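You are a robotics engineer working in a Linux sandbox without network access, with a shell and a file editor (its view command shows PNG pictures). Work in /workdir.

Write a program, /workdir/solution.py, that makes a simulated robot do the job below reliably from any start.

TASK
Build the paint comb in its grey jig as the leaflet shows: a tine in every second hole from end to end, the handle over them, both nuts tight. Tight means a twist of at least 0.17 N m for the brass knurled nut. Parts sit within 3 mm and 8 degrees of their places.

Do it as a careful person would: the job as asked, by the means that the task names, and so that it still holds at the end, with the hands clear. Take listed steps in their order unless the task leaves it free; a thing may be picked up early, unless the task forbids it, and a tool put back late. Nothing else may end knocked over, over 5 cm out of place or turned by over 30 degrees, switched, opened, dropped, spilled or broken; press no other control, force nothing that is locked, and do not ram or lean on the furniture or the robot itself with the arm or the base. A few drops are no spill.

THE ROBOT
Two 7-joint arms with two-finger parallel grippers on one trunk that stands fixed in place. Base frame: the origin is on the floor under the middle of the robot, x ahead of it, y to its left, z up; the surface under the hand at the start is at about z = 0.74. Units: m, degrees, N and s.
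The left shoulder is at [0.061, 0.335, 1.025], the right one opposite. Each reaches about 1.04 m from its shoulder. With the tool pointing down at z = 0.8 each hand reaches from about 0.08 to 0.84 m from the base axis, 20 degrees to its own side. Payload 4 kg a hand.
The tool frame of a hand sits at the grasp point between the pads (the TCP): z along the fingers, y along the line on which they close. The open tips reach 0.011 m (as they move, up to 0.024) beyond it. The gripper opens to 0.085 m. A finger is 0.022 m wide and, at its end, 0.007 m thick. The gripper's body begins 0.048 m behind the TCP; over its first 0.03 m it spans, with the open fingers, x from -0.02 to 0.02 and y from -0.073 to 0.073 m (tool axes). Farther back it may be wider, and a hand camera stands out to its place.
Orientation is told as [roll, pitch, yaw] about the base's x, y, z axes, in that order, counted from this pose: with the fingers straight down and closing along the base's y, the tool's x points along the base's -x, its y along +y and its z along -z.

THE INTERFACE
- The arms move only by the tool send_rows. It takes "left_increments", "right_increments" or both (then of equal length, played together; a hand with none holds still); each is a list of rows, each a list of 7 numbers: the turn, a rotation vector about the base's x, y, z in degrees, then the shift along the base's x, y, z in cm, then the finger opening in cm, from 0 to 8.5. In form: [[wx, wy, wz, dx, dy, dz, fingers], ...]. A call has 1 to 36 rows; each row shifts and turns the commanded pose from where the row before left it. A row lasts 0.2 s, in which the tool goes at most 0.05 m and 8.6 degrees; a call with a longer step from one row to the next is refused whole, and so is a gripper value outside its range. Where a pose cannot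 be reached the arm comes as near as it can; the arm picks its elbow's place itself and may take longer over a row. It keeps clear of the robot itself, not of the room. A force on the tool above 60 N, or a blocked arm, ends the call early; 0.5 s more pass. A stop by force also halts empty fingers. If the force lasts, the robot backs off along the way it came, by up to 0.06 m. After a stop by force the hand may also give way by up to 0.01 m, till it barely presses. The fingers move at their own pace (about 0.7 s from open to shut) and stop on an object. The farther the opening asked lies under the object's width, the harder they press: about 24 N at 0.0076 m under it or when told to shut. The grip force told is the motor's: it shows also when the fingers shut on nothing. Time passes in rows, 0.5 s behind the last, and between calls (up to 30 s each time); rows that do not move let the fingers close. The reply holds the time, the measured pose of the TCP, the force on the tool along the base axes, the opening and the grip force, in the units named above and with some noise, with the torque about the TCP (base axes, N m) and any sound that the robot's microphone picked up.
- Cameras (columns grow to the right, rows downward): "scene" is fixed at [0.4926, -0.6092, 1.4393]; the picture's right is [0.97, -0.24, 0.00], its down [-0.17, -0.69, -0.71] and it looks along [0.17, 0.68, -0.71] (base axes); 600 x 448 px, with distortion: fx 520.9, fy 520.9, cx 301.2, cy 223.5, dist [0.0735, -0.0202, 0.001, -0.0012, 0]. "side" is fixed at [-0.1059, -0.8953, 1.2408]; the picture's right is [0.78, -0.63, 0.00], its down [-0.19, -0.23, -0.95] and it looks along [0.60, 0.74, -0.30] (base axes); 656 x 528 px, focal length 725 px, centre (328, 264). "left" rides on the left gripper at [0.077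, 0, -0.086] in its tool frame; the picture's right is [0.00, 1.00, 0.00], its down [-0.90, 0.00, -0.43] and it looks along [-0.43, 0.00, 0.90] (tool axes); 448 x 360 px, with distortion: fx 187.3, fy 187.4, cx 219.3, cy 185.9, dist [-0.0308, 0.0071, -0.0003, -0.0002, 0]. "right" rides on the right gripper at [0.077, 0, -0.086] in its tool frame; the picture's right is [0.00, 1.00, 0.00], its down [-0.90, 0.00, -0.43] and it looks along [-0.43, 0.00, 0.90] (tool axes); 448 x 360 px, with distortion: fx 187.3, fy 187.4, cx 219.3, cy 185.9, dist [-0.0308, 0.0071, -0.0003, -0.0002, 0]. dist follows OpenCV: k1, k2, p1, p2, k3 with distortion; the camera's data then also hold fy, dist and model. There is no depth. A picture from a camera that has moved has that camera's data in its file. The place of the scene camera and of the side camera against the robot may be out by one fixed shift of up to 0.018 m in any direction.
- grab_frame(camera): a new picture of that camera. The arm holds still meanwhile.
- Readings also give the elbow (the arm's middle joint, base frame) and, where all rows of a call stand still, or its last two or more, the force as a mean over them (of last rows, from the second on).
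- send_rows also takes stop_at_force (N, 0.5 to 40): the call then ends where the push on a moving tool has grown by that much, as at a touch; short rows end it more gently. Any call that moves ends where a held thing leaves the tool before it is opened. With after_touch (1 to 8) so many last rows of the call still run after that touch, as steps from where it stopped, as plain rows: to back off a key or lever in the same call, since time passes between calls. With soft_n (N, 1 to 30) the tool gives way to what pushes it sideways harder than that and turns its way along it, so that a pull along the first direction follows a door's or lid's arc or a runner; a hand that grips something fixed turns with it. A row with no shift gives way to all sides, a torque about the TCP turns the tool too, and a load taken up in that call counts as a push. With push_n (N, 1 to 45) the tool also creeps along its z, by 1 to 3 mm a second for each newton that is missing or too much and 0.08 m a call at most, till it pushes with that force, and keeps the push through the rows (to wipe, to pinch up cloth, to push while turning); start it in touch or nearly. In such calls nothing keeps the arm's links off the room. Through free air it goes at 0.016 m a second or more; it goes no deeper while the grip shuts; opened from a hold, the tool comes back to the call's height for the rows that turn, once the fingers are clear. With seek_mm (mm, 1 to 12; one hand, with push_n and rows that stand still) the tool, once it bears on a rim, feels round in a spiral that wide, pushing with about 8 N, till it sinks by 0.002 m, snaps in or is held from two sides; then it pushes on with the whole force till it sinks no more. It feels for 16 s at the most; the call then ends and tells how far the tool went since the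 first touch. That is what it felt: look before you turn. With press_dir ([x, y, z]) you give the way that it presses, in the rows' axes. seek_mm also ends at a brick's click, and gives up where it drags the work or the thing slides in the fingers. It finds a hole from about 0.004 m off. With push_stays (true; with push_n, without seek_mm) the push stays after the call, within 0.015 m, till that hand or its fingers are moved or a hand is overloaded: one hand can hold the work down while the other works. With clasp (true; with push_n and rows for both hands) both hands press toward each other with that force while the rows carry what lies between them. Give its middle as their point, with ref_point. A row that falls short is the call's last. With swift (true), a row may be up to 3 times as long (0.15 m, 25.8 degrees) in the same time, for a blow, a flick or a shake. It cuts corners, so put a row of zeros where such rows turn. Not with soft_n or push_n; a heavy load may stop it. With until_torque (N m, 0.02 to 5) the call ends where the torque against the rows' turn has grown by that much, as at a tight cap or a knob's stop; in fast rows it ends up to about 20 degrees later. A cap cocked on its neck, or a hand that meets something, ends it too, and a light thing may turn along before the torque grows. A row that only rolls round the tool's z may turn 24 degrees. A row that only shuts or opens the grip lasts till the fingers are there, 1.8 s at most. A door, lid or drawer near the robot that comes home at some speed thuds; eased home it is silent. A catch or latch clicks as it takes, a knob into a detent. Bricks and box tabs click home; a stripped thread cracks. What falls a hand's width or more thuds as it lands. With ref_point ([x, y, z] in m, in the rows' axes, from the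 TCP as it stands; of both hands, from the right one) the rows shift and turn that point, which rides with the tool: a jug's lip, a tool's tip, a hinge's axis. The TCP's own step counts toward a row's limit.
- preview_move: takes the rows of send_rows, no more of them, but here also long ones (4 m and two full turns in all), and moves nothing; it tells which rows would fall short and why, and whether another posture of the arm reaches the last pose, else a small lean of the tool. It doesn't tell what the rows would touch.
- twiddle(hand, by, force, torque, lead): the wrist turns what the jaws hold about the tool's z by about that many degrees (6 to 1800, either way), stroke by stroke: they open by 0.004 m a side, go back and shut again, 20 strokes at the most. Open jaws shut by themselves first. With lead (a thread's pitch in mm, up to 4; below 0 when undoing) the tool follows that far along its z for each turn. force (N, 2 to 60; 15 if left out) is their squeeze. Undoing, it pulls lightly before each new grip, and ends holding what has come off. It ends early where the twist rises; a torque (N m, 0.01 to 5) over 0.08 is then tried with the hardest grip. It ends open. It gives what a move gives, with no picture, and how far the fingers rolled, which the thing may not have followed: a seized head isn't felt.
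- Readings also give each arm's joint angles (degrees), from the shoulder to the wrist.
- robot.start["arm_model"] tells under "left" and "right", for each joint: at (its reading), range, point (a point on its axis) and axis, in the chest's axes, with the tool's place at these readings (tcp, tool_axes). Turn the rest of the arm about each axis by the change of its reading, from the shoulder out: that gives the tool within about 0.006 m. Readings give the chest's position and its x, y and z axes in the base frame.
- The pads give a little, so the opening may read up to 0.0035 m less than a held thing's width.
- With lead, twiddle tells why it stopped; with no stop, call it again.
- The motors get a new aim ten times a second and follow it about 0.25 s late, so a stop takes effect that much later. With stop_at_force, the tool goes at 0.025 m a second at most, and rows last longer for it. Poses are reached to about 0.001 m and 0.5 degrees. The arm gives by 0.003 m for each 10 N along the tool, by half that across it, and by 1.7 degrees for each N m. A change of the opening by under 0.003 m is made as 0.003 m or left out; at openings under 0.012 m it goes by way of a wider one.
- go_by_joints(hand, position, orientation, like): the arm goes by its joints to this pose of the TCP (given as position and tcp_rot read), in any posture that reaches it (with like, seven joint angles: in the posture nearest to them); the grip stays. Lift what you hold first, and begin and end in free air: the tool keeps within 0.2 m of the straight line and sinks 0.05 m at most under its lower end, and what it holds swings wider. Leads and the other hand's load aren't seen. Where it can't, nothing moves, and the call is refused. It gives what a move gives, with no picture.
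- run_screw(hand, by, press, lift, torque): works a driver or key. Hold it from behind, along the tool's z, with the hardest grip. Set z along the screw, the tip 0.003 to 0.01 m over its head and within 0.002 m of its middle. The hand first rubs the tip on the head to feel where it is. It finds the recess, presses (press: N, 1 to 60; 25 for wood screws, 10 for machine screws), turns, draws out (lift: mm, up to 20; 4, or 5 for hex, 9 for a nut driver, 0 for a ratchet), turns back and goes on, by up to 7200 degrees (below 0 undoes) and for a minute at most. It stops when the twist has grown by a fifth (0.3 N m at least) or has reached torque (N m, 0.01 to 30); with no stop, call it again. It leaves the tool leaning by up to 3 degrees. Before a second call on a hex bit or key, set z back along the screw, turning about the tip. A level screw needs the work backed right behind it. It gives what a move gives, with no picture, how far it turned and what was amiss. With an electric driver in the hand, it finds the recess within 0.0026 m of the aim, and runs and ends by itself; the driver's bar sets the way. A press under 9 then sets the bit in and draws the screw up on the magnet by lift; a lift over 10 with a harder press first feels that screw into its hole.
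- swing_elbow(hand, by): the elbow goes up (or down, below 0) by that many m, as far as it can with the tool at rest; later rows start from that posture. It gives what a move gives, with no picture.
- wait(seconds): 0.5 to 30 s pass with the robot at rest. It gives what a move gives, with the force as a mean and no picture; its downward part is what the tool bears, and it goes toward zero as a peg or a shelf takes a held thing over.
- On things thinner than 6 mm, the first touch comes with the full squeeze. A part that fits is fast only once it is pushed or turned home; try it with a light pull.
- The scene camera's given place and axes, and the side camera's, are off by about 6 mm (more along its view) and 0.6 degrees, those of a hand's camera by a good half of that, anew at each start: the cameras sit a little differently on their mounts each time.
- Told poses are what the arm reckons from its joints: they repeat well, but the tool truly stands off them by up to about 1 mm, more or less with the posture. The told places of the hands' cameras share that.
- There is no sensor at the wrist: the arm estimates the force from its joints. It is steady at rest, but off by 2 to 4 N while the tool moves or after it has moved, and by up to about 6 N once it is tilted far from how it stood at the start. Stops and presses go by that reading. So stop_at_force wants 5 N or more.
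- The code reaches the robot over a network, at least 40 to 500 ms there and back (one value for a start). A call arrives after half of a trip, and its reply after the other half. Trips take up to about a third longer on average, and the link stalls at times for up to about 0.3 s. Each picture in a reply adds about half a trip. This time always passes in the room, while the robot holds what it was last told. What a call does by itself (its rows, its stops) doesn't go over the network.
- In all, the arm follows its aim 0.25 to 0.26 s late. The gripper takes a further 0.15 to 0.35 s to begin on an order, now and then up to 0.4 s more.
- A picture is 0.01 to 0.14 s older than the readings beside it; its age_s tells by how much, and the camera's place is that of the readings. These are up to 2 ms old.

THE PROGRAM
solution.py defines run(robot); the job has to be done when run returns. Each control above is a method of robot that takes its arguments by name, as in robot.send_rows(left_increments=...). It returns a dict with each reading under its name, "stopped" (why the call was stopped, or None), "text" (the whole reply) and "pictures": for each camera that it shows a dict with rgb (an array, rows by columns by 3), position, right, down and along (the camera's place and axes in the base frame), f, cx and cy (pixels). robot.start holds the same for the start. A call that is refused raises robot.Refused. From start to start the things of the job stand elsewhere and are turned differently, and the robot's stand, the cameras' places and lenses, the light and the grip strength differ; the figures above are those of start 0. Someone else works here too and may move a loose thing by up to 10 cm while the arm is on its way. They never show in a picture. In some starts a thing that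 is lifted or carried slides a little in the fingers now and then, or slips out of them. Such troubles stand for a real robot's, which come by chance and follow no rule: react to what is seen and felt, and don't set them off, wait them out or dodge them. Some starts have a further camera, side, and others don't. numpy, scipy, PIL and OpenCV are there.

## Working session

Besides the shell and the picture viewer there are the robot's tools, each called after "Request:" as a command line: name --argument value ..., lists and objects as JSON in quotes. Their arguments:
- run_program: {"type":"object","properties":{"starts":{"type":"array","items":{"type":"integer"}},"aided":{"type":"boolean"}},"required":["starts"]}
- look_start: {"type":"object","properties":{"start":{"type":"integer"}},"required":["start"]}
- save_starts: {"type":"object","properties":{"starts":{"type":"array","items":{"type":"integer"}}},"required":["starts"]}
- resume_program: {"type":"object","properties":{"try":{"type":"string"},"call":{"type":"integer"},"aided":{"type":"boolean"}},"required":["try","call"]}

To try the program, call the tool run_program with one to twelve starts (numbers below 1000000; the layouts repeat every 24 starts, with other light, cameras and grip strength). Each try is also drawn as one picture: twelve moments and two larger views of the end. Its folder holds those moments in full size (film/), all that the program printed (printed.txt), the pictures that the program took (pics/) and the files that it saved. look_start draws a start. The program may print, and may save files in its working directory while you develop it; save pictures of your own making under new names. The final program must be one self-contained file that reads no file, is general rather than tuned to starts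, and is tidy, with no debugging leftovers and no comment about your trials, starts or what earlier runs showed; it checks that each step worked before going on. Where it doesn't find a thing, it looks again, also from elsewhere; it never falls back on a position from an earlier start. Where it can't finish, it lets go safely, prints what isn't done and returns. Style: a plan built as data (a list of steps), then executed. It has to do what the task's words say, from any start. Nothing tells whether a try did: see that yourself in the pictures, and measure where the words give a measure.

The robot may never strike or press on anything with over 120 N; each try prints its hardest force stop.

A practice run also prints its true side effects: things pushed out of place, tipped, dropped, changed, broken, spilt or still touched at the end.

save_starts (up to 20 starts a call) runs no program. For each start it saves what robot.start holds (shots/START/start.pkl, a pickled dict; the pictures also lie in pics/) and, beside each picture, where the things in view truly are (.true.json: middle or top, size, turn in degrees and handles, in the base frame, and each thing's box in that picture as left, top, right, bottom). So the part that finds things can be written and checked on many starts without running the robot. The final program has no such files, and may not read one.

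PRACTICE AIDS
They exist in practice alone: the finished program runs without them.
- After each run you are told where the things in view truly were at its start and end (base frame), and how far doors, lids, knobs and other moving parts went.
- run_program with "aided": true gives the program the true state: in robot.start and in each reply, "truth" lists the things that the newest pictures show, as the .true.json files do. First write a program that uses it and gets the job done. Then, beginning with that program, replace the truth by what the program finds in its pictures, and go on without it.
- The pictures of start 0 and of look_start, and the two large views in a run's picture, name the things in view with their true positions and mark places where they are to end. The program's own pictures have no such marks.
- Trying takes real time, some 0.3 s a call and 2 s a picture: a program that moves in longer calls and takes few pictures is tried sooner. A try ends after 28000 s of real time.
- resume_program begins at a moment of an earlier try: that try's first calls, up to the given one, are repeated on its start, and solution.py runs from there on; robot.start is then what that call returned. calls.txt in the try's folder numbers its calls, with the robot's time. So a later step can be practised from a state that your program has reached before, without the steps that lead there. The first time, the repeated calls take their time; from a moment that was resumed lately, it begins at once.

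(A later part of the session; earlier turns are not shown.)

```bash
cd /workdir; cat src/a_geo.py; cat dev/dbg.py; cat dev/knocklab.py
```

```text
"""Builds the paint comb in its jig: the bar, five tines, the handle and two nuts.

Poses are 4 x 4 matrices in the base frame, lengths are in metres and angles in degrees.
The frame of a hand sits at the TCP, with z towards the wrist, y along the line on which
the fingers close and x away from the camera. The frame of a thing sits under its middle,
with x along its length; that of a tine sits under its head.
"""
import copy
from contextlib import suppress
from dataclasses import dataclass, replace
from functools import lru_cache
from itertools import product
from math import acos, asin, atan2, cos, degrees, hypot, radians, sin, tan

import cv2
import numpy as np
from scipy import fft, ndimage
from scipy.spatial import ConvexHull, cKDTree
from scipy.spatial.transform import Rotation


# ------------------------------------------------------------------ geometry

def frame(position=(0, 0, 0), yaw=0.0, lean=0.0, roll=0.0):
    """A pose; with a positive lean a hand's fingers point forwards, along its x."""
    (cy, sy), (cl, sl), (cr, sr) = ((cos(radians(angle)), sin(radians(angle))) for angle in (yaw, lean, roll))
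    return np.array([[cy * cl, -cy * sl * sr - sy * cr, sy * sr - cy * sl * cr, position[0]],
                     [sy * cl, cy * cr - sy * sl * sr, -sy * sl * cr - cy * sr, position[1]],
                     [sl, cl * sr, cl * cr, position[2]],
                     [0, 0, 0, 1.0]])


def shift(x=0.0, y=0.0, z=0.0):
    return frame((x, y, z))


def raised(pose, height):
    return shift(z=height) @ pose


def angles(pose):
    """Yaw, lean and roll of a pose."""
    return np.degrees([atan2(pose[1, 0], pose[0, 0]), atan2(pose[2, 0], hypot(*pose[:2, 0])), atan2(*pose[2, 1:3])])


def bearing(vector):
    return degrees(atan2(vector[1], vector[0]))


def nudge(step):
    """The small motion given by a shift and a rotation vector in radians."""
    pose = np.eye(4)
    pose[:3, :3] = cv2.Rodrigues(np.array(step[3:], float))[0]
    pose[:3, 3] = step[:3]
    return pose


def inverse(pose):
    return np.linalg.inv(pose)


def apply(pose, points):
    return np.asarray(points, float) @ pose[:3, :3].T + pose[:3, 3]


def apart(one, other):
    """The level distance between two poses."""
    return float(np.linalg.norm(one[:2, 3] - other[:2, 3]))


def turn_between(one, other):
    return degrees(acos(np.clip((np.sum(one[:3, :3] * other[:3, :3]) - 1) / 2, -1, 1)))


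def tilt(pose):
    return degrees(acos(np.clip(pose[2, 2], -1, 1)))


def wrap(angle, period=360.0):
    return (angle + period / 2) % period - period / 2


def longest_direction(points, weights=None):
    return np.linalg.eigh(np.cov(np.transpose(points), aweights=weights))[1][:, -1]


def leeway(x, y, z, roll=0.0, lean=0.0, yaw=0.0):
    """How far a pose may be out along and about its own axes, in millimetres and degrees."""
    return np.r_[np.array([x, y, z]) / 1000, np.radians([roll, lean, yaw])]


def ramp(value, low, high):
    return np.clip((value - low) / (high - low), 0, 1)


def box(xs, ys, zs):
    return np.array([(x, y, z) for x in xs for y in ys for z in zs], float)


def drum(radius, zs, x=0.0):
    turn = np.linspace(0, 2 * np.pi, 20, endpoint=False)
    return np.array([(x + radius * np.cos(a), radius * np.sin(a), z) for a in turn for z in zs])


def span(half):
    return -half, half


# ------------------------------------------------------------------ the things

TABLE = 0.740
BOARD = TABLE + 0.009
NEAR_EDGE = 0.345             # nothing is laid on the table nearer to the robot than this
BEHIND_JIG = 0.13             # nor farther behind the jig's middle, where the leaflet stands
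RACK_HEIGHT = 0.050
POCKET_FLOOR = 0.052          # over the table
POCKET_DEPTH = 0.009
BAR_HEIGHT = 0.016
HOLE_PITCH = 0.0175
STUD_PLACES = (-0.094, 0.094)
STUD_HEIGHT = 0.031
SHAFT = 0.048
HEAD_HEIGHT = 0.011
LYING_TILT = 84.5             # of a tine that lies on its head's rim and its tip
LYING_HEIGHT = 0.0068         # of the middle of its head then
PLATE_HEIGHT = 0.019          # of the handle, where the nuts bear
NUT_HEIGHT = 0.011
THREAD_PITCH = 0.001
THREAD_LENGTH = 0.006         # from where a nut first rests down to the handle


@dataclass(frozen=True)
class Grip:
    """A place on a thing for the fingers."""
    centre: tuple
    axis: int                 # the axis of the thing along which they close; on round things 1 is any across its z
    width: float
    depth: float              # how far the fingertips go past the centre
    cost: float = 0.0


@dataclass(frozen=True, eq=False)
class Model:
    name: str
    tint: str                 # the colour class of its surface
    solids: tuple             # convex pieces, as their corners
    plan: tuple               # length and width seen from above, and the height of that outline
    levels: tuple             # the heights at which it stands upright, the likeliest first
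    freedom: np.ndarray       # how far it may be from a first guess
    least_score: float
    count: int = 1
    rods: tuple = ()          # thin steel parts, which its silhouette leaves out: x, radius and the ends' heights
    holes: tuple = ()
    bore: float = 0.0
    grips: tuple = ()

    @property
    def is_round(self):
        return self.plan[0] == self.plan[1]

    @property
    def middle(self):
        return np.array([0, 0, max(solid[:, 2].max() for solid in self.solids) / 2])

    def placed(self, pose):
        rods = [drum(radius, heights, x) for x, radius, heights in self.rods]
        return [apply(pose, solid) for solid in (*self.solids, *rods)]

    def moved(self, pose):
        return replace(self, solids=tuple(apply(pose, solid) for solid in self.solids), rods=(),
                       holes=tuple(apply(pose, hole) for hole in self.holes))


JIG = Model("jig", "dark",
            (box(span(0.135), span(0.05), (0, 0.010)),
             *(box((s * 0.0875, s * 0.1158), span(0.0205), (0.010, POCKET_FLOOR + POCKET_DEPTH)) for s in (-1, 1))),
            (0.27, 0.10, 0.010), (TABLE,), leeway(10, 10, 0, 0, 0, 4), 0.6)
BAR = Model("bar", "beech", (box(span(0.11), span(0.014), (0, BAR_HEIGHT)),),
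            (0.22, 0.030, 0.012), (BOARD, TABLE), leeway(10, 10, 5, 0, 1.5, 4), 0.55,
            rods=tuple((x, 0.003, (BAR_HEIGHT, BAR_HEIGHT + STUD_HEIGHT)) for x in STUD_PLACES),
            holes=tuple((k * HOLE_PITCH, 0, BAR_HEIGHT) for k in range(-4, 5)), bore=0.0044,
            grips=tuple(Grip((x, 0, 0.008), axis, width, depth, 400 * abs(x)) for x in (0, -0.03, 0.03, -0.06, 0.06)
                        for axis, width, depth in ((1, 0.028, 0.004), (2, BAR_HEIGHT, 0.001))))
HANDLE = Model("handle", "teal",
               (box(span(0.1098), span(0.0138), (HEAD_HEIGHT, PLATE_HEIGHT)),
                box(span(0.042), span(0.0077), (PLATE_HEIGHT, 0.0442)),
                *(box((s * 0.082, s * 0.1098), span(0.0138), (0, HEAD_HEIGHT)) for s in (-1, 1))),
               (0.22, 0.030, 0.017), (BOARD, TABLE), leeway(10, 10, 5, 0, 2.5, 4), 0.55,
               holes=tuple((x, 0, PLATE_HEIGHT) for x in STUD_PLACES), bore=0.007,
               grips=(Grip((0, 0, 0.0316), 1, 0.018, 0.0086),
                      *(Grip((x, 0, 0.0278), 2, 0.0335, 0.003, 400 * abs(x)) for x in (0, -0.028, 0.028)),
                      *(Grip((x, 0, 0.015), 1, 0.028, 0.004, 40 + 400 * abs(x)) for x in (0, -0.06, 0.06))))
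RACK = Model("rack", "beech", (box(span(0.11), span(0.011), (0, RACK_HEIGHT)),),
             (0.22, 0.030, 0.040), (BOARD,), leeway(10, 10, 0, 0, 0, 4), 0.5)
TINE = Model("tine", "green", (drum(0.0063, (0, HEAD_HEIGHT)),),
             (0.014, 0.014, 0.0055), (BOARD + RACK_HEIGHT, TABLE + POCKET_FLOOR + BAR_HEIGHT), leeway(5, 5, 0), 0.6,
             count=5, rods=((0, 0.002, (-SHAFT, 0)),),
             grips=(Grip((0, 0, 0.0055), 1, 0.013, 0.0038), Grip((0, 0, -0.0185), 2, SHAFT + HEAD_HEIGHT, 0.0032, 170),
                    Grip((0, 0, -0.015), 1, 0.004, 0.0034, 200), Grip((0, 0, -0.028), 1, 0.004, 0.0023, 220)))
NUT = Model("nut", "brass", (drum(0.0123, (0, NUT_HEIGHT)),),
            (0.026, 0.026, 0.0055), (BOARD, TABLE), leeway(5, 5, 0), 0.6, count=2,
            grips=(Grip((0, 0, 0.0055), 1, 0.0245, 0.0035),))
STUD = Model("stud", "not teal", (drum(0.003, (0, STUD_HEIGHT - PLATE_HEIGHT)),),
             (0.006, 0.006, 0.012), (), leeway(2.5, 2.5, 0), 0.5)
OTHER_FACE = frame((0, 0, NUT_HEIGHT), roll=180)


def on_clear_table(pose):
    """Whether a thing lies on the strip of bare table in front of the robot."""
    return pose[0, 3] < 0.425 and pose[2, 3] < TABLE + 0.015


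@lru_cache(maxsize=64)
def filling(model):
    """Points that fill a thing."""
    points = []
    for solid in model.placed(np.eye(4)):
        low, high = solid.min(0), solid.max(0)
        inside = box(*(np.linspace(a, b, int((b - a) / 0.008) + 2) for a, b in zip(low, high)))
        if len(solid) > 8:
            out = inside[:, :2] - (low + high)[:2] / 2
            inside[:, :2] -= out * (1 - (high - low)[0] / np.maximum(2 * np.hypot(*out.T), (high - low)[0]))[:, None]
        points.append(inside)
    return np.vstack(points)


# ------------------------------------------------------------------ the gripper

def fingertip(opening):
    """How far the fingertips reach beyond the TCP."""
    return np.sqrt(0.0568 ** 2 - (opening / 2 - 0.00545) ** 2) - 0.032


def finger_solids(opening):
    """The fingers and their links, as convex pieces in the frame of the hand."""
    tip, half = -fingertip(opening), opening / 2
    solids = [box(span(0.02), span(0.04), (0.055, 0.08))]
    for s in (-1, 1):
        pad = box(span(0.011), (s * half, s * (half + 0.007)), (tip, tip + 0.038))
        back = box(span(0.008), (s * (half + 0.007), s * (half + 0.018)), (tip + 0.014, tip + 0.05))
        joint = box(span(0.0195), (s * (half + 0.003), s * (half + 0.016)), (tip + 0.044, tip + 0.06))
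        link = box(span(0.014), (s * (half + 0.016), s * (half + 0.036)), (tip + 0.046, tip + 0.06))
        knuckle = box(span(0.0195), (s * 0.010, s * (0.045 + half / 2)), (0.066, 0.08))
        solids += [np.vstack([pad, back]), np.vstack([joint, link, knuckle])]
    return solids


@lru_cache
def gripper_hulls(opening):
    body = box(span(0.045), span(0.045), (0.08, 0.25))
    camera = box((-0.105, -0.04), span(0.045), (0.072, 0.125))
    return [(solid, np.unique(ConvexHull(solid).equations.round(6), axis=0))
            for solid in finger_solids(opening) + [body, camera]]


def lowest(solids):
    return min(solid[:, 2].min() for solid in solids)


def underside(hand_pose, opening):
    """The height of the gripper's lowest point."""
    return lowest(apply(hand_pose, solid) for solid, _ in gripper_hulls(opening))


def clearance(hand_pose, opening, points):
    """The distance from the gripper to the nearest of the points, up to a centimetre; those under it do not count."""
    local = apply(inverse(hand_pose), points[points[:, 2] > underside(hand_pose, opening) - 0.001])
    local = local[(abs(local[:, 1]) < 0.09) & (abs(local[:, 0] + 0.03) < 0.085)]
    return min((faces[:, :3] @ local.T + faces[:, 3:]).max(0).min(initial=0.01) for _, faces in gripper_hulls(opening))


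@lru_cache(maxsize=None)
def grasp(grip, lean):
    """The pose of a leaning hand, counted from a grip's centre, which lies midway between the pads' edges."""
    slope = max(tan(radians(abs(lean))), 1e-6)
    ahead = (min(grip.depth / slope, 0.022 * hypot(1, slope) - grip.depth * slope) - grip.depth * slope) / 2
    sign = 1 if lean > 0 else -1
    return frame((-sign * ahead, 0, -grip.depth), lean=lean) @ shift(sign * 0.011, 0, fingertip(grip.width))




# ---- development wrapper
import pickle, base64, traceback, time as _time
_DBG=open('debug.txt','w'); _LOG=[]; _CK={}; _S={'t':0,'calls':0,'step':''}
_MODELS={m.name:m for m in globals().values() if isinstance(m,Model)}
def brief(T): return '(%.1f %.1f %.1f|%.1f %.1f %.1f)'%(*(T[:3,3]*1e3),*angles(T))
def trace(*a): print('%6.1f #%d'%(_S['t'],_S['calls']),*[str(x).replace("'",'').replace('np.float64','') for x in a],file=_DBG,flush=True)
def trace_call(h,n,o):
    r=h.reading; extra=[l[:150] for l in r['text'].split('\n') if not l.startswith(('left','right','chest','t:'))]
    now=np.r_[h.pose[:3,3],angles(h.pose)]; e=now-h.aim; e[3]=wrap(e[3]); e[:3]*=1e3
    trace('  ',h.side[0],n,brief(h.pose),'e[%s]'%' '.join('%.1f'%x for x in e),'F',r.get(h.side+'_mean force',h.read('ft_force')),'Tz',h.read('torque')[2],'w',h.read('grip_width'),h.read('grasp_force'),'j7',h.read('joint angles')[6],'WOUND %s'%h.read('joint angles') if h.is_wound_up else '',o.get('stop_at_force',''),extra or '')
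def remember_view(picture,hand_pose,opening,mount):
    p=dict(picture); p['rgb']=cv2.imencode('.png',np.ascontiguousarray(p['rgb']))[1]
    items=[]; _LOG.append(dict(t=_S['t'],call=_S['calls'],step=_S['step'],picture=p,hand_pose=hand_pose,opening=opening,mount=mount,items=items,truth=_S.get('truth')))
    trace('   view',len(_LOG)-1); return items
class _Pk(pickle.Pickler):
    def persistent_id(s,o): return ('m',o.name) if isinstance(o,Model) else None
class _Un(pickle.Unpickler):
    def persistent_load(s,p): return _MODELS[p[1]]
def _state(job):
    import io; f=io.BytesIO()
    _Pk(f).dump(dict(job={k:v for k,v in vars(job).items() if k not in('robot','hands','hand')},hand=job.hand and job.hand.side,hands={s:{k:v for k,v in vars(h).items() if k not in('robot','reading')}|{'reading':{k:v for k,v in h.reading.items() if k not in('pictures','truth')}} for s,h in job.hands.items()}))
    return f.getvalue()
def checkpoint(job,number,name):
    if RESUME and number<RESUME[0]: return False
    if number>=STOP_AT: return False
    if RESUME and number==RESUME[0]:
        import io; st=_Un(io.BytesIO(base64.b64decode(RESUME[2]))).load(); vars(job).update(st['job']); job.hand=job.hands.get(st['hand']); _S['calls']=RESUME[1]
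        for s,h in job.hands.items(): vars(h).update(st['hands'][s])
    _S['step']=name; _CK[number]=(number,_S['calls'],base64.b64encode(_state(job)).decode()); trace('STEP',number,name)
    return True
class _Robot:
    def __init__(s,r): s._r=r; s.start=r.start; s.Refused=r.Refused
    def __getattr__(s,k):
        def call(**kw):
            _S['calls']+=1; r=getattr(s._r,k)(**kw); _S['t']=r.get('t',_S['t']); _S['truth']=r.get('truth',_S.get('truth')); return r
        return call
_run=run
def run(robot):
    try: _run(_Robot(robot))
    except Exception: trace(traceback.format_exc()); raise
    finally:
        for e in _LOG: e['items']=[(m.name,*r) for m,*r in e['items']]
        pickle.dump(_LOG,open('log.pkl','wb')); pickle.dump(_CK,open('ckpt.pkl','wb'))
_LAYOUTS={0: [0.628, 0.05, 0.578, 0.228], 1: [0.678, 0.15, 0.661, 0.422], 2: [0.678, 0.15, 0.68, 0.403], 3: [0.624, 0.044, 0.611, 0.322], 4: [0.728, 0.1, 0.736, 0.282], 5: [0.668, 0.065, 0.632, 0.348], 6: [0.629, 0.077, 0.612, 0.292], 7: [0.728, 0.1, 0.73, 0.299], 8: [0.684, 0.16, 0.671, 0.466], 9: [0.678, 0.25, 0.65, 0.486], 10: [0.677, 0.07, 0.615, 0.375], 11: [0.678, 0.1, 0.678, 0.377], 12: [0.628, 0.1, 0.578, 0.334], 13: [0.628, 0.05, 0.567, 0.324], 14: [0.678, 0.15, 0.679, 0.423], 15: [0.678, 0.15, 0.675, 0.554], 16: [0.628, 0.15, 0.568, 0.411], 17: [0.628, 0.25, 0.563, 0.54], 18: [0.678, 0.05, 0.625, 0.311], 19: [0.628, 0.2, 0.594, 0.397], 20: [0.678, 0.2, 0.685, 0.404], 21: [0.628, 0.15, 0.647, 0.327], 22: [0.674, 0.17, 0.676, 0.446], 23: [0.728, 0.15, 0.684, 0.381]}
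def layout_id(robot):
    T=robot.start['truth']; T=T['things'] if isinstance(T,dict) else T
    j=[t for t in T if 'jig' in t['name']][0]['centre'][:2]+[t for t in T if 'drilled' in t['name']][0]['centre'][:2]
    return min(_LAYOUTS,key=lambda s:np.abs(np.array(_LAYOUTS[s])-j).sum())
def show_truth(job,*names):
    T=job.robot.grab_frame(camera='scene').get('truth') or []
    trace('TRUTH',[(t['name'].split()[-1],t['centre'],t['yaw'],t['tilt']) for t in T if t['name'].split()[-1] in names and 'board' not in t['name']])

# ---- knock lab: a seated tine is taken out and dropped behind the job's back
_K=dict(done=False)
def knock(job):
    if _K['done']: return
    rng=np.random.default_rng(int(job.robot.start['pictures']['scene']['rgb'].astype(int).sum())%99991)
    k=int(rng.choice([1,1,2,3,4,5,5])); model,seat=job.fitted[k]
    saved=list(job.fitted); del job.fitted[k]
    _K['done']=True
    try:
        thing=job.work@seat; job.loose[TINE]=[thing]
        hold=job.plan(TINE,thing,seat); job.pick(TINE,thing,hold,True)
        hand=hold.hand; side=np.sign((inverse(job.work)@frame((0.3,job.work[1,3]+0.1,0)))[1,3])
        hand.travel(shift(*side*0.06*job.work[:3,1])@hand.aimed,over=job.skyline()); hand.move(raised(hand.aimed,-0.05)); hand.release(0.03); hand.rise(0.06)
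    finally:
        trace('KNOCKED',k); job.fitted=saved; job.lost.clear(); job.loose[TINE]=[]
PLAN[:]=PLAN[:9]+[('knock',knock)]+PLAN[9:10]
```

```bash
cd /workdir; cat tmp/s.sh tmp/t.sh; grep -n "SETBACK\|STEP" runs/055_start1220/debug.txt | cut -c1-160 | head -60
```

```text
#!/bin/bash
# s.sh run [pattern] : short story of a run
grep -hE "${2:-STEP|SETBACK|DROP|TRUE|plan |sunk|rest |Traceback|Error|screw|push}" /workdir/runs/$1/debug.txt | grep -v '^ *[0-9.]* #[0-9]*    [lr] ' | sed -E 's/-0\.0\b/0/g; s/\.0\b//g; s/\.[0-9]\b//g; s/ +/ /g; s/#[0-9]+ //; s/SETBACK .*(jig|hole [0-9]|tines|its stud|nut) (the|no) /!! \2 /; s/, \(0, 0, 0[.0-9]*\)//; s/slipped out of the fingers/slipped/' | grep -v 'slipped$' | cut -c1-${3:-150}
#!/bin/bash
# t.sh run t0 t1 [exclude] [width]: compact trace
awk -v a=$2 -v b=$3 '$1>=a && $1<=b' /workdir/runs/$1/debug.txt | grep -vE "${4:-   view |preview|shaft|locate}" | sed -E 's/-0\.0\b/0/g; s/\.0\b//g; s/ Tz [-0-9.]+//; s/ j7 [-0-9.]+//; s/ +/ /g; s/\["?stopped in row [0-9]+ \([a-z]+ hand\): the force on the tool ch.*/STOP/; s/(F \[[-0-9]+)\.[0-9]+, ([-0-9]+)\.[0-9]+, ([-0-9]+)\.[0-9]+/\1 \2 \3/' | cut -c1-${5:-150}
1:   0.0 #0 STEP 0 look over the tines and nuts
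21:  17.9 #11 STEP 1 look over the bar and handle
40:  42.5 #22 STEP 2 find the jig
53:  57.9 #26 STEP 3 lay the bar in the jig
91: 103.7 #53 STEP 4 put a tine into hole 1
120: 131.5 #72 STEP 5 put a tine into hole 3
149: 160.4 #91 STEP 6 put a tine into hole 5
176: 186.1 #108 STEP 7 put a tine into hole 7
205: 218.4 #127 STEP 8 put a tine into hole 9
233: 249.8 #145 STEP 9 set the handle over the tines
273: 296.6 #172 STEP 10 set the first nut on its stud
286: 311.5 #181 SETBACK set the first nut on its stud the nut slipped out of the fingers 
319: 353.5 #204 SETBACK set the first nut on its stud the nut slipped out of the fingers 
349: 391.8 #227 SETBACK set the first nut on its stud the nut was laid down for a better grip 
390: 446.7 #253 SETBACK set the first nut on its stud the nut slipped out of the fingers 
429: 500.8 #283 SETBACK set the first nut on its stud the nut was laid down for a better grip 
469: 551.7 #308 SETBACK set the first nut on its stud the nut slipped out of the fingers 
542: 639.6 #344 SETBACK set the first nut on its stud the jig was not seen to stand still 
591: 692.5 #362 SETBACK set the first nut on its stud the jig was not seen to stand still 
600: 706.8 #367 SETBACK set the first nut on its stud the nut slipped out of the fingers 
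630: 746.8 #389 SETBACK set the first nut on its stud the nut slipped out of the fingers 
662: 789.5 #414 SETBACK set the first nut on its stud the nut was laid down for a better grip 
720: 861.9 #447 SETBACK set the first nut on its stud the nut slipped out of the fingers 
777: 929.6 #478 SETBACK set the first nut on its stud the nut slipped out of the fingers 
840:1006.1 #512 SETBACK set the first nut on its stud the jig was not seen to stand still 
877:1057.5 #529 SETBACK set the first nut on its stud the nut slipped out of the fingers 
932:1123.8 #559 SETBACK set the first nut on its stud the nut slipped out of the fingers 
999:1204.8 #596 SETBACK set the first nut on its stud the jig was not seen to stand still 
1042:1257.4 #614 SETBACK set the first nut on its stud the jig was not seen to stand still 
1072:1288.8 #625 SETBACK set the first nut on its stud the nut slipped out of the fingers 
1122:1350.8 #653 SETBACK set the first nut on its stud the nut slipped out of the fingers 
```

```bash
cd /workdir; cat src/b_vis.py
```

```text
# ------------------------------------------------------------------ seeing

class View:
    """One picture of a hand's camera, with its colour classes and the part that the hand hides."""

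    def __init__(self, picture, hand_pose, opening, mount):
        u, _, vt = np.linalg.svd(np.array([picture["right"], picture["down"], picture["along"]], float).T)
        self.told = np.eye(4)
        self.told[:3, :3], self.told[:3, 3] = u @ vt, picture["position"]
        self.focal = np.array([picture["f"], picture.get("fy", picture["f"])])
        self.centre = np.array([picture["cx"], picture["cy"]])
        self.dist = np.array(picture.get("dist", np.zeros(5)), float)
        self.remount(mount)
        self.rgb = cv2.GaussianBlur(np.asarray(picture["rgb"], np.float32), (0, 0), 0.6)
        self.open = np.ones(self.rgb.shape[:2], np.float32)
        self.hide([apply(hand_pose, solid) for solid in finger_solids(opening)])
        self.tints = self._classify()
        self.items = remember_view(picture, hand_pose, opening, mount) #DBG

    def remount(self, mount):
        self.camera = self.told @ mount
        self.to_camera = inverse(self.camera)

    def _classify(self):
        """Colour classes from 0 to 1, judged against the grey of the table."""
        shades = np.log(self.rgb + 4) @ np.float32([(1, 0, 1 / 3), (-1, -1, 1 / 3), (0, 1, 1 / 3)])
        red, blue, light = np.moveaxis(shades, 2, 0)
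        table = (self.open > 0) & (abs(red) < 0.15) & (abs(blue - 0.05) < 0.14) & (light > 4.5) & (light < 5.45)
        if table.sum() > 500:
            red, blue, light = np.moveaxis(shades - np.median(shades[table], 0), 2, 0)
        else:
            red, blue, light = red, blue - 0.05, light - 5.0
        plain = ramp(abs(red) + abs(blue - 0.03), 0.30, 0.18)
        yellow = ramp(-blue - 1.6 * red, 0.12, 0.35) * ramp(red, -0.12, -0.02)
        teal = ramp(red, -0.08, -0.35) * ramp(blue - 0.3 * red, -0.08, 0.04)
        return {"dark": ramp(light, -0.05, -0.55) * plain,
                "beech": ramp(red + 0.35 * blue, 0.085, 0.145) * ramp(red, 0.10, 0.18),
                "board": ramp(np.hypot(red - 0.18, blue + 0.29), 0.12, 0.06),
                "teal": teal,
                "not teal": 1 - teal,
                "green": ramp(red, 0.05, -0.30) * ramp(blue - 0.3 * red, -0.03, -0.12),
                "brass": np.maximum(yellow, ramp(light, 0.33, 0.45) * ramp(red, 0.14, 0.08))}

    def project(self, points):
        local = apply(self.to_camera, points)
        depth = np.maximum(local[..., 2], 0.005)
        x, y = np.clip(local[..., 0] / depth, -9, 9), np.clip(local[..., 1] / depth, -9, 9)
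        k1, k2, p1, p2, k3 = self.dist
        r = np.minimum(x * x + y * y, 3.0)
        scale = 1 + r * (k1 + r * (k2 + r * k3))
        return np.stack([x * scale + 2 * p1 * x * y + p2 * (r + 2 * x * x),
                         y * scale + 2 * p2 * x * y + p1 * (r + 2 * y * y)], -1) * self.focal + self.centre

    def hide(self, solids):
        """Leaves out the parts of the picture that these convex solids cover."""
        for solid in solids:
            hull = cv2.convexHull(np.round(self.project(solid)).astype(np.int32))
            cv2.fillConvexPoly(self.open, hull, 0.0)
            cv2.polylines(self.open, [hull], True, 0.0, 3)

    def without(self, solids, above=0.0):
        view = copy.copy(self)
        view.open = self.open.copy()
        view.hide([solid for solid in solids if solid[:, 2].max() > above])
        return view

    @staticmethod
    def sample(image, pixels):
        pixels = np.asarray(pixels, np.float32)
        flat = pixels.reshape(len(pixels), -1, 2)
        values = cv2.remap(np.asarray(image, np.float32), flat[..., 0], flat[..., 1], cv2.INTER_LINEAR)
        return values.reshape(pixels.shape[:-1] + image.shape[2:])

    def shows(self, pixels):
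        return self.sample(self.open, pixels) > 0.99


@dataclass
class Marks:
    """Points of a model, each measured in a view along one direction."""
    view: View
    points: np.ndarray
    directions: np.ndarray
    places: np.ndarray
    spread: float             # pixels
    worth: np.ndarray         # what each mark adds to the proof of the sides, and of the ends

    def misses(self, pose):
        return (self.view.project(apply(pose, self.points)) * self.directions).sum(1) - self.places

    def agreement(self, pose):
        sides, ends = self.worth[abs(self.misses(pose)) < 1.2].sum(0)
        return min(sides, 1) * (0.4 + 0.6 * min(ends, 1))


def outline(view, model, pose):
    """Points on the model's silhouette and the outward directions there."""
    hulls = []
    for solid in model.solids:
        pixels = view.project(apply(pose, solid))
        order = cv2.convexHull(pixels.astype(np.float32), returnPoints=False).ravel()
        corners, pixels = solid[order], pixels[order]
        sides = np.roll(pixels, -1, 0) - pixels
        lengths = np.linalg.norm(sides, axis=1) + 1e-9
        hulls.append((corners, pixels, np.c_[sides[:, 1], -sides[:, 0]] / lengths[:, None], lengths))
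    points, directions = [], []
    for corners, _, normals, lengths in hulls:
        counts = np.clip(np.round(lengths / 2.5), 1, 80).astype(int)
        side = np.repeat(np.arange(len(counts)), counts)
        along = np.concatenate([(np.arange(n) + 0.5) / n for n in counts])[:, None]
        points.append(corners[side] * (1 - along) + np.roll(corners, -1, 0)[side] * along)
        directions.append(normals[side])
    points, directions = np.vstack(points), np.vstack(directions)
    beyond = view.project(apply(pose, points)) + 0.7 * directions
    free = np.ones(len(points), bool)
    for _, pixels, normals, _ in hulls:
        free &= (beyond @ normals.T - (pixels * normals).sum(1)).max(1) > 0
    return points[free], directions[free]


def profiles(view, model, pose, reach):
    """Looks along lines across the silhouette. Returns its marks, the lines' steps and how edge-like these are."""
    points, directions = outline(view, model, pose)
    pixels = view.project(apply(pose, points))
    steps = np.arange(-reach - 2, reach + 2.1, 0.5)
    lines = pixels[:, None] + steps[None, :, None] * directions[:, None]
    colour, tint, shown = view.sample(view.rgb, lines), view.sample(view.tints[model.tint], lines), view.shows(lines)
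    slope = np.linalg.norm(colour[:, 2:] - colour[:, :-2], axis=2)
    crest = (slope / (ndimage.maximum_filter1d(slope, 7) + 1e-6)) ** 2
    sharp = slope / (ndimage.uniform_filter1d(colour[:, 1:-1].mean(2), 13) + 4)
    # beside a dark thing there may be a shadow that is darker still
    if model.tint == "dark":
        leaving = ramp(tint[:, :-8], 0.0, 0.2) * ramp(sharp[:, 3:-3], 0.03, 0.11)
    else:
        leaving = ramp(tint[:, :-8] - tint[:, 8:], 0.1, 0.5) * ramp(sharp[:, 3:-3], 0.005, 0.04)
    shown = shown[:, :-8] & shown[:, 8:]
    merit = np.where(shown, crest[:, 3:-3] * leaving, 0.25)
    in_view = shown[:, shown.shape[1] // 2]
    lengthwise = view.project(apply(pose, points + (0.001, 0, 0))) - pixels
    at_end = abs((lengthwise * directions).sum(1)) > 0.6 * np.linalg.norm(lengthwise, axis=1)
    groups = np.c_[~at_end, at_end] | model.is_round
    worth = groups / np.maximum(groups[in_view].sum(0), np.maximum(groups.sum(0) * (0.4, 0.25), 1))
    return Marks(view, points, directions, (pixels * directions).sum(1), 0.5, worth), steps[4:-4], merit


def edge_marks(view, model, pose, reach):
    """Finds the model's silhouette within reach pixels of where the pose puts it."""
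    marks, steps, merit = profiles(view, model, pose, reach + 1)
    best = (merit * np.exp(-0.5 * (steps / (reach + 0.5)) ** 2))[:, 2:-2].argmax(1)
    window = best[:, None] + np.arange(5)
    peak = np.take_along_axis(merit, window, 1)
    weights = np.maximum(peak - 0.4 * peak.max(1, keepdims=True), 0) + 1e-9
    found = peak[:, 2] > 0.35
    places = marks.places + (weights * steps[window]).sum(1) / weights.sum(1)
    worth = marks.worth[found]
    if model.is_round:
        worth[:, 1] = 1 / max(found.sum(), 1)
    return Marks(view, marks.points[found], marks.directions[found], places[found], marks.spread, worth)


def hole_marks(view, model, pose, reach):
    """Finds the model's holes, as colourless spots, within reach pixels of where the pose puts them."""
    points, places, expected = [], [], 0
    for hole in model.holes:
        centre = apply(pose, hole)
        pixel = view.project(centre)
        radius = view.focal[0] * model.bore / 2 / max(apply(view.to_camera, centre)[2], 0.05)
        size = int(reach + 1.7 * radius + 3)
        grid = np.dstack(np.meshgrid(np.arange(-size, size + 1), np.arange(-size, size + 1))) + np.round(pixel)
        distance = np.linalg.norm(grid - pixel, axis=2)
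        if radius < 1.4 or not view.shows(grid)[distance < radius + 2].all():
            continue
        expected += 1
        colour = view.sample(view.rgb, grid) @ np.float32((-1, 1, 0) if model.tint == "teal" else (1, 0, -1))
        palest = np.where(distance <= reach, cv2.GaussianBlur(colour, (0, 0), 0.6 * radius), np.inf).argmin()
        spot = grid.reshape(-1, 2)[palest]
        for _ in range(2):
            distance = np.linalg.norm(grid - spot, axis=2)
            core, ring = distance < 1.2 * radius + 1.2, abs(distance - 1.3 * radius - 2) < 1
            around = np.median(colour[ring])
            depth = around - colour[core].min()
            weights = ramp(around - colour, 0.25 * depth, 0.6 * depth + 1e-6) * core + 1e-9
            spot = (weights[..., None] * grid).sum((0, 1)) / weights.sum()
        if depth > 0.15 * around > 0 and np.percentile(colour[ring], 15) > around - 0.6 * depth:
            points += [hole, hole]
            places += list(spot)
    return Marks(view, np.reshape(points, (-1, 3)), np.tile(np.eye(2), (len(points) // 2, 1)), np.array(places),
                 0.15, np.full((len(points), 2), 0.5 / max(expected, 1)))


def gradient(misses, freedom, step):
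    """How the misses change when each part of a step changes by as much as it is free to."""
    error = misses(step)
    return np.array([misses(step + 0.01 * change) - error for change in np.diag(freedom)[freedom > 0]]).T / 0.01


def solve(misses, freedom, step):
    """Improves a step by robust least squares; each of its parts is expected to lie within its freedom."""
    free, slopes = freedom > 0, gradient(misses, freedom, step)
    scaled = step[free] / freedom[free]
    error = misses(step) - slopes @ scaled
    for tolerance in (8, 4, 2, 2, 2):
        weights = 1 / (1 + ((error + slopes @ scaled) / tolerance) ** 2)
        scaled = -np.linalg.solve(slopes.T @ (weights[:, None] * slopes) + np.eye(free.sum()),
                                  slopes.T @ (weights * error))
    step = np.zeros(len(step))
    step[free] = scaled * freedom[free]
    return step


def consensus(sights, guess, freedom):
    """The step from a guess that puts most of the silhouettes on edges. A sight is a view and a model."""
    reach, slopes, merits = 24, [], []
    for view, model in sights:
        marks, _, merit = profiles(view, model, guess, reach)
        slopes.append(gradient(lambda step: marks.misses(guess @ nudge(step)), freedom, np.zeros(6)))
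        merits.append(merit * (marks.worth @ (0.6, 0.4))[:, None] / len(sights))
    slopes, merits = np.vstack(slopes).astype(np.float32), np.vstack(merits)
    scatter = np.random.default_rng(0).normal(size=(2400, slopes.shape[1])).astype(np.float32)
    best, rows = 0 * scatter[:1], np.arange(len(slopes))
    for scale in (1, 0.3, 0.1, 0.04):
        blur = np.clip(0.4 * scale * np.linalg.norm(slopes, axis=1).mean(), 1, 6)
        trials = np.vstack([best, np.resize(best, scatter.shape) + scale * scatter])
        columns = np.clip(2 * (trials @ slopes.T + reach) + 0.5, 0, 4 * reach).astype(np.intp)
        scores = ndimage.gaussian_filter1d(merits, blur)[rows, columns].sum(1) * np.hypot(1, blur / 2)
        best = trials[np.argsort(0.01 * (trials ** 2).sum(1) - scores)[:int(60 * scale) + 4]]
    step = np.zeros(6)
    step[freedom > 0] = best[0] * freedom[freedom > 0]
    return step


def polish(sights, guess, freedom, step, finder, reaches):
    """Draws a step from a guess onto marks. Returns the step and how well it agrees, from 0 to 1."""
    for reach in reaches:
        found = [finder(view, model, guess @ nudge(step), reach) for view, model in sights]
        step = solve(lambda trial: np.hstack([marks.misses(guess @ nudge(trial)) / marks.spread for marks in found]),
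                     freedom, step)
    return step, np.mean([marks.agreement(guess @ nudge(step)) for marks in found])


def fit(sights, guess, freedom):
    """Fits a thing by its silhouette and then, more finely, by its holes. Returns its pose and a score up to 1."""
    sights = [(view, model) for view, model in sights
              if view.shows(view.project(apply(guess, filling(model)))).mean() > 0.1]
    if not sights:
        return guess, 0.0
    step, score = polish(sights, guess, freedom, consensus(sights, guess, freedom), edge_marks, (2, 1.5))
    pose = guess @ nudge(step)
    drilled = [(view, model) for view, model in sights if model.holes]
    if drilled and score > 0.2:
        step, agreement = polish(drilled, pose, freedom / 4, np.zeros(6), hole_marks, (3, 2))
        if agreement > 0.6:
            return pose @ nudge(step), score + 0.3 * (1 - score)
    return pose, score


def refit(view, model, guess, freedom):
    return fit([(view, model)], guess, freedom)


def recheck(view, model, pose, freedom):
    """Fits a thing again, however it lies, with a freedom that is counted from the level."""
    level = frame(pose[:3, 3], angles(pose)[0])
    lie = inverse(level) @ pose
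    found, score = refit(view, model.moved(lie), level, freedom)
    return found @ lie, score


def candidates(view, model, level, around, radius):
    """Level poses, best first, where the model's plan covers a patch of its own colour."""
    length, width, height = model.plan
    cell = 0.003 if length > 0.1 else 0.0015
    count = fft.next_fast_len(int((2 * radius + length + 0.03) / cell))
    axis = (np.arange(count) - count // 2) * cell
    x, y = np.meshgrid(axis, axis)
    pixels = view.project(np.dstack([x + around[0], y + around[1], np.full(x.shape, level + height)]))
    evidence = (view.sample(view.tints[model.tint], pixels) - 0.4) * view.shows(pixels)
    spectrum = fft.rfft2(evidence.astype(np.float32))
    best, yaws = np.full(x.shape, -1.0), np.zeros(x.shape)
    for yaw in np.arange(0, 180, 4) if length > width else [0]:
        c, s = np.cos(np.radians(yaw)), np.sin(np.radians(yaw))
        outside = (np.maximum(abs(c * x + s * y) - length / 2, abs(c * y - s * x) - width / 2)
                   if length > width else np.hypot(x, y) - width / 2)
        inner, band = outside < 0, (outside > 0.003) & (outside < 0.003 + min(0.012, width / 2))
        kernel = fft.ifftshift(inner / inner.sum() - band / band.sum()).astype(np.float32)
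        score = fft.irfft2(spectrum * fft.rfft2(kernel), x.shape)
        yaws[score > best] = yaw
        best = np.maximum(best, score)
    best[np.hypot(x, y) > radius] = -1
    poses = []
    while len(poses) < model.count + 2 and best.max() > 0.25:
        k = np.unravel_index(best.argmax(), best.shape)
        poses.append(frame((x[k] + around[0], y[k] + around[1], level), yaws[k]))
        best[np.hypot(x - x[k], y - y[k]) < max(0.015, length / 3)] = -1
    return poses


def distinct(model, fits):
    """Of poses with their scores, the good ones that are not the same thing again, the surest first."""
    poses = []
    for pose, score in sorted(fits, key=lambda entry: -entry[1]):
        if score > model.least_score and all(apart(pose, other) > model.plan[1] * 0.7 for other in poses):
            poses.append(pose)
    return poses[:model.count]


def find(view, model, around, radius):
    """The poses of the upright things of this kind that one view shows within a radius of a pose."""
    fits = [refit(view, model, guess, model.freedom)
            for guess in candidates(view, model, model.levels[0], around[:2, 3], radius)]
    trace("find", model.name, [(brief(p), round(q, 2)) for p, q in fits if q > 0.3]) #DBG
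    view.items += [(model, p, "%.2f" % q) for p, q in fits] #DBG
    return distinct(model, fits)


def rod_evidence(views, starts, ends, radius):
    """How much each of these lines looks like a thin steel rod, from 0 to 1."""
    points = starts[:, None] + np.linspace(0.1, 0.95, 12)[:, None] * (ends - starts)[:, None]
    total, count = 0.0, 5.0
    for view in views:
        pixels = view.project(points)
        along = pixels[:, -1] - pixels[:, 0]
        length = np.linalg.norm(along, axis=1, keepdims=True) + 1e-6
        half = view.focal[0] * radius / np.maximum(apply(view.to_camera, points)[..., 2:], 0.05)
        across = half * (-1, -0.45, 0, 0.45, 1) + (-1.8, 0, 0, 0, 1.8)
        lines = pixels[:, :, None] + across[..., None] * (along[:, ::-1] * (1, -1) / length)[:, None, None]
        shades = view.sample(view.rgb, lines) @ np.float32([(1 / 3, 1), (1 / 3, 0), (1 / 3, -1)])
        inner, outer = shades[:, :, 1:-1], shades[:, :, (0, -1)]
        brighter, darker = inner.max(2) - outer.max(2), outer.min(2) - inner.min(2)
        excess = np.maximum(brighter[..., 0], 0) + np.maximum(darker, 0).sum(2)
        shown = view.shows(pixels) & (length > 5 * half[:, 0])
        total = total + (ramp(excess / (outer[..., 0].mean(2) + 20), 0.02, 0.25) * shown).sum(1)
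        count = count + shown.sum(1)
    return total / count


def carve(views, model, around, radius, solids):
    """Lumps of the model's colour that the views agree on, each as its middle and its longest direction."""
    cell = 0.003 if model.is_round else 0.005
    axis = np.arange(-radius, radius, cell)
    grid = np.stack(np.meshgrid(axis + around[0, 3], axis + around[1, 3], np.arange(TABLE + 0.003, 0.89, cell)), -1)
    votes = 0
    for view in views:
        tinted = ramp(view.tints[model.tint], 0.2, 0.6)
        verdicts = tinted * view.open - 0.7 * (1 - tinted) * view.without(solids).open
        votes = votes + view.sample(verdicts, view.project(grid))
    labels, _ = ndimage.label(votes > 1.2)
    lumps = []
    for number, part in enumerate(ndimage.find_objects(labels), 1):
        inside = labels[part] == number
        points, weights = grid[part][inside], (votes[part][inside] - 1) ** 2
        if 0.02 < len(points) * cell ** 3 / np.prod(np.ptp(np.vstack(model.solids), axis=0)) < 12:
            lumps.append((weights.sum(), np.average(points, 0, weights), longest_direction(points, weights)))
    return [lump[1:] for lump in sorted(lumps, key=lambda lump: -lump[0])[:model.count + 3]]


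def coverage(views, model, pose):
    """How well a round thing's colour fills its silhouettes and ends there, from 0 to 1."""
    inside, outside = [], []
    for view in views:
        points, directions = outline(view, model, pose)
        centre = view.project(apply(pose, model.middle))
        spokes = view.project(apply(pose, points)) - centre
        for values, pixels in ((inside, centre + np.multiply.outer((0.35, 0.55, 0.75), spokes)),
                               (outside, centre + 1.3 * spokes + 1.5 * directions)):
            values.extend(view.sample(view.tints[model.tint], pixels)[view.shows(pixels)])
    return sum(inside) / (len(inside) + 40) - sum(outside) / (len(outside) + 13)


def fit_upright(views, model, middle):
    """Fits a round thing that stands upright about there; it is set on its level if that is near."""
    sights = [(view, model) for view in views]
    pose, score = fit(sights, frame(middle - model.middle), leeway(3, 3, 4))
    level = min(model.levels, key=lambda level: abs(level - pose[2, 3]))
    if abs(level - pose[2, 3]) < 0.003:
        return fit(sights, raised(pose, level - pose[2, 3]), leeway(2, 2, 0))
    return pose, score


def fit_tine(views, middle):
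    """Fits a tine by its head and, unless it hangs in a hole, by its shaft."""
    def shaft(yaws, leans):
        poses = np.array([frame(middle, yaw, lean) for yaw in yaws for lean in leans])
        axes = poses[:, :3, 2]
        evidence = rod_evidence(views, middle - axes * 0.008, middle - axes * (SHAFT + 0.004), 0.002)
        evidence *= middle[2] - axes[:, 2] * (SHAFT + TINE.middle[2]) > TABLE - 0.004
        best = (evidence * (1 - 0.5 * ramp(-axes[:, 2], 0, 0.4))).argmax()   # a tip seldom points up
        return poses[best] @ shift(*-TINE.middle), evidence[best]

    upright, score = fit_upright(views, TINE, middle)
    middle = apply(upright, TINE.middle)
    pose, evidence = shaft(range(0, 360, 4), range(0, 181, 4))
    if middle[2] > TINE.levels[0] and (evidence < 0.5 or tilt(pose) < 15):
        return upright, score
    for spread in (6, 3):
        pose, score = fit([(view, TINE) for view in views], pose, leeway(2, 2, 2))
        middle = apply(pose, TINE.middle)
        steps = np.linspace(-spread, spread, 13)
        pose, evidence = shaft(bearing(-pose[:3, 2]) + steps, tilt(pose) + 2 * steps)
    trace("shaft", brief(pose), round(tilt(pose), 1), round(middle[2] * 1000, 1), round(score, 2), round(evidence, 2)) #DBG
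    level = min((TABLE, BOARD), key=lambda level: abs(level + LYING_HEIGHT - middle[2]))
    if abs(level + LYING_HEIGHT - middle[2]) < 0.003:
        lean = LYING_TILT if abs(tilt(pose) - LYING_TILT) < (20 if on_clear_table(pose) else 7) else tilt(pose)
        pose = frame((*middle[:2], level + LYING_HEIGHT), bearing(-pose[:3, 2]), lean) @ shift(*-TINE.middle)
    return pose, np.sqrt(score * ramp(evidence, 0.1, 0.5))


def fit_nut(views, middle):
    """Fits a nut that lies flat or else stands on its rim or leans."""
    pose, score = fit_upright(views, NUT, middle)
    if score > 0.7:
        return pose, score
    guesses = [frame(middle, yaw, lean) @ shift(*-NUT.middle) for lean in (30, 80) for yaw in range(0, 360, 45)]
    other, agreement = max((fit([(view, NUT) for view in views], guess, leeway(3, 3, 3, 12, 12)) for guess in guesses),
                           key=lambda entry: entry[1])
    return (other, agreement - 0.1) if agreement - 0.1 > score else (pose, score)


def fit_long(views, model, middle, direction):
    """Fits a long thing, trying each way in which it may be rolled about its length."""
    sights = [(view, model) for view in views]
    fits = []
    for roll in (0, 90, -90, 30, -30, 60, -60, 120, -120, 150, -150, 180):
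        guess = frame(middle, bearing(direction), degrees(asin(direction[2])), roll) @ shift(*-model.middle * 0.8)
        pose, score = fit(sights, guess, leeway(15, 5, 5, 10 if roll else 0, 3, 2))
        if score > 0.2:
            pose, score = fit(sights, pose, leeway(6, 2, 2, 5 if roll else 0, 1, 1))
        if model.rods:
            ends = np.array([apply(pose, [(x, 0, z) for z in heights]) for x, _, heights in model.rods])
            score *= 0.6 + 0.4 * ramp(rod_evidence(views, ends[:, 0], ends[:, 1], 0.003).mean(), 0.1, 0.6)
        fits.append((pose, score if roll else score + 0.1 * score))
        if fits[0][1] > 0.85:
            break
    return max(fits, key=lambda entry: entry[1])


def locate(views, model, around, radius, known):
    """Poses and scores of things of this kind, however they lie, that several views show among known things."""
    solids = [solid for other, pose in known for solid in other.placed(pose)]
    alike = [apply(pose, solid) for other, pose in known if other.tint == model.tint for solid in other.solids]
    views = [view.without(alike) for view in views]
    fits = []
    for middle, direction in carve(views, model, around, radius, solids):
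        clear = [view.without(solids, above=middle[2] + 0.015) for view in views]
        if model.is_round:
            pose, score = (fit_tine if model is TINE else fit_nut)(clear, middle)
            fits.append((pose, 0.5 * score + 0.65 * coverage(clear, model, pose)))
        else:
            fits.append(fit_long(clear, model, middle, direction))
    trace("locate", model.name, [(brief(p), round(q, 2)) for p, q in fits]) #DBG
    for view in views: view.items += [(model, p, "%.2f" % q) for p, q in fits] #DBG
    return fits


def board_points(views, around):
    """Points just under the top of the boards, as far as the views show these round a pose."""
    xs, ys = (0.004 * (round(middle / 0.004) + np.arange(-40, 41)) for middle in around[:2, 3])
    grid = box(xs, ys, (BOARD - 0.002,)).reshape(len(xs), len(ys), 3)
    votes = sum(view.sample((view.tints["board"] - 0.4) * view.open, view.project(grid)) for view in views)
    return grid[ndimage.binary_dilation(votes > 1)]


def adjust_mount(things, freedom, points, sightings):
    """Finds how a camera truly sits on its hand from things that it saw from several sides.

    A sighting is a view, a thing's number and the pixels of these points of it.
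    Returns the mount, the things as they were found and the typical miss in pixels.
    """
    def placed(step):
        return [thing @ nudge(part) for thing, part in zip(things, step[6:].reshape(-1, 6))]

    def misses(step):
        poses = placed(step)
        for view in {view for view, _, _ in sightings}:
            view.remount(nudge(step[:6]))
        return np.ravel([view.project(apply(poses[k], points)) - pixels for view, k, pixels in sightings])

    freedom = np.r_[leeway(3, 3, 6, 0.4, 0.4, 0.4), np.tile(freedom, len(things))]
    step = np.zeros(len(freedom))
    for _ in range(4):
        step = solve(lambda trial: misses(trial) / 0.3, freedom, step)
    return nudge(step[:6]), placed(step), float(np.percentile(abs(misses(step)), 80))
```

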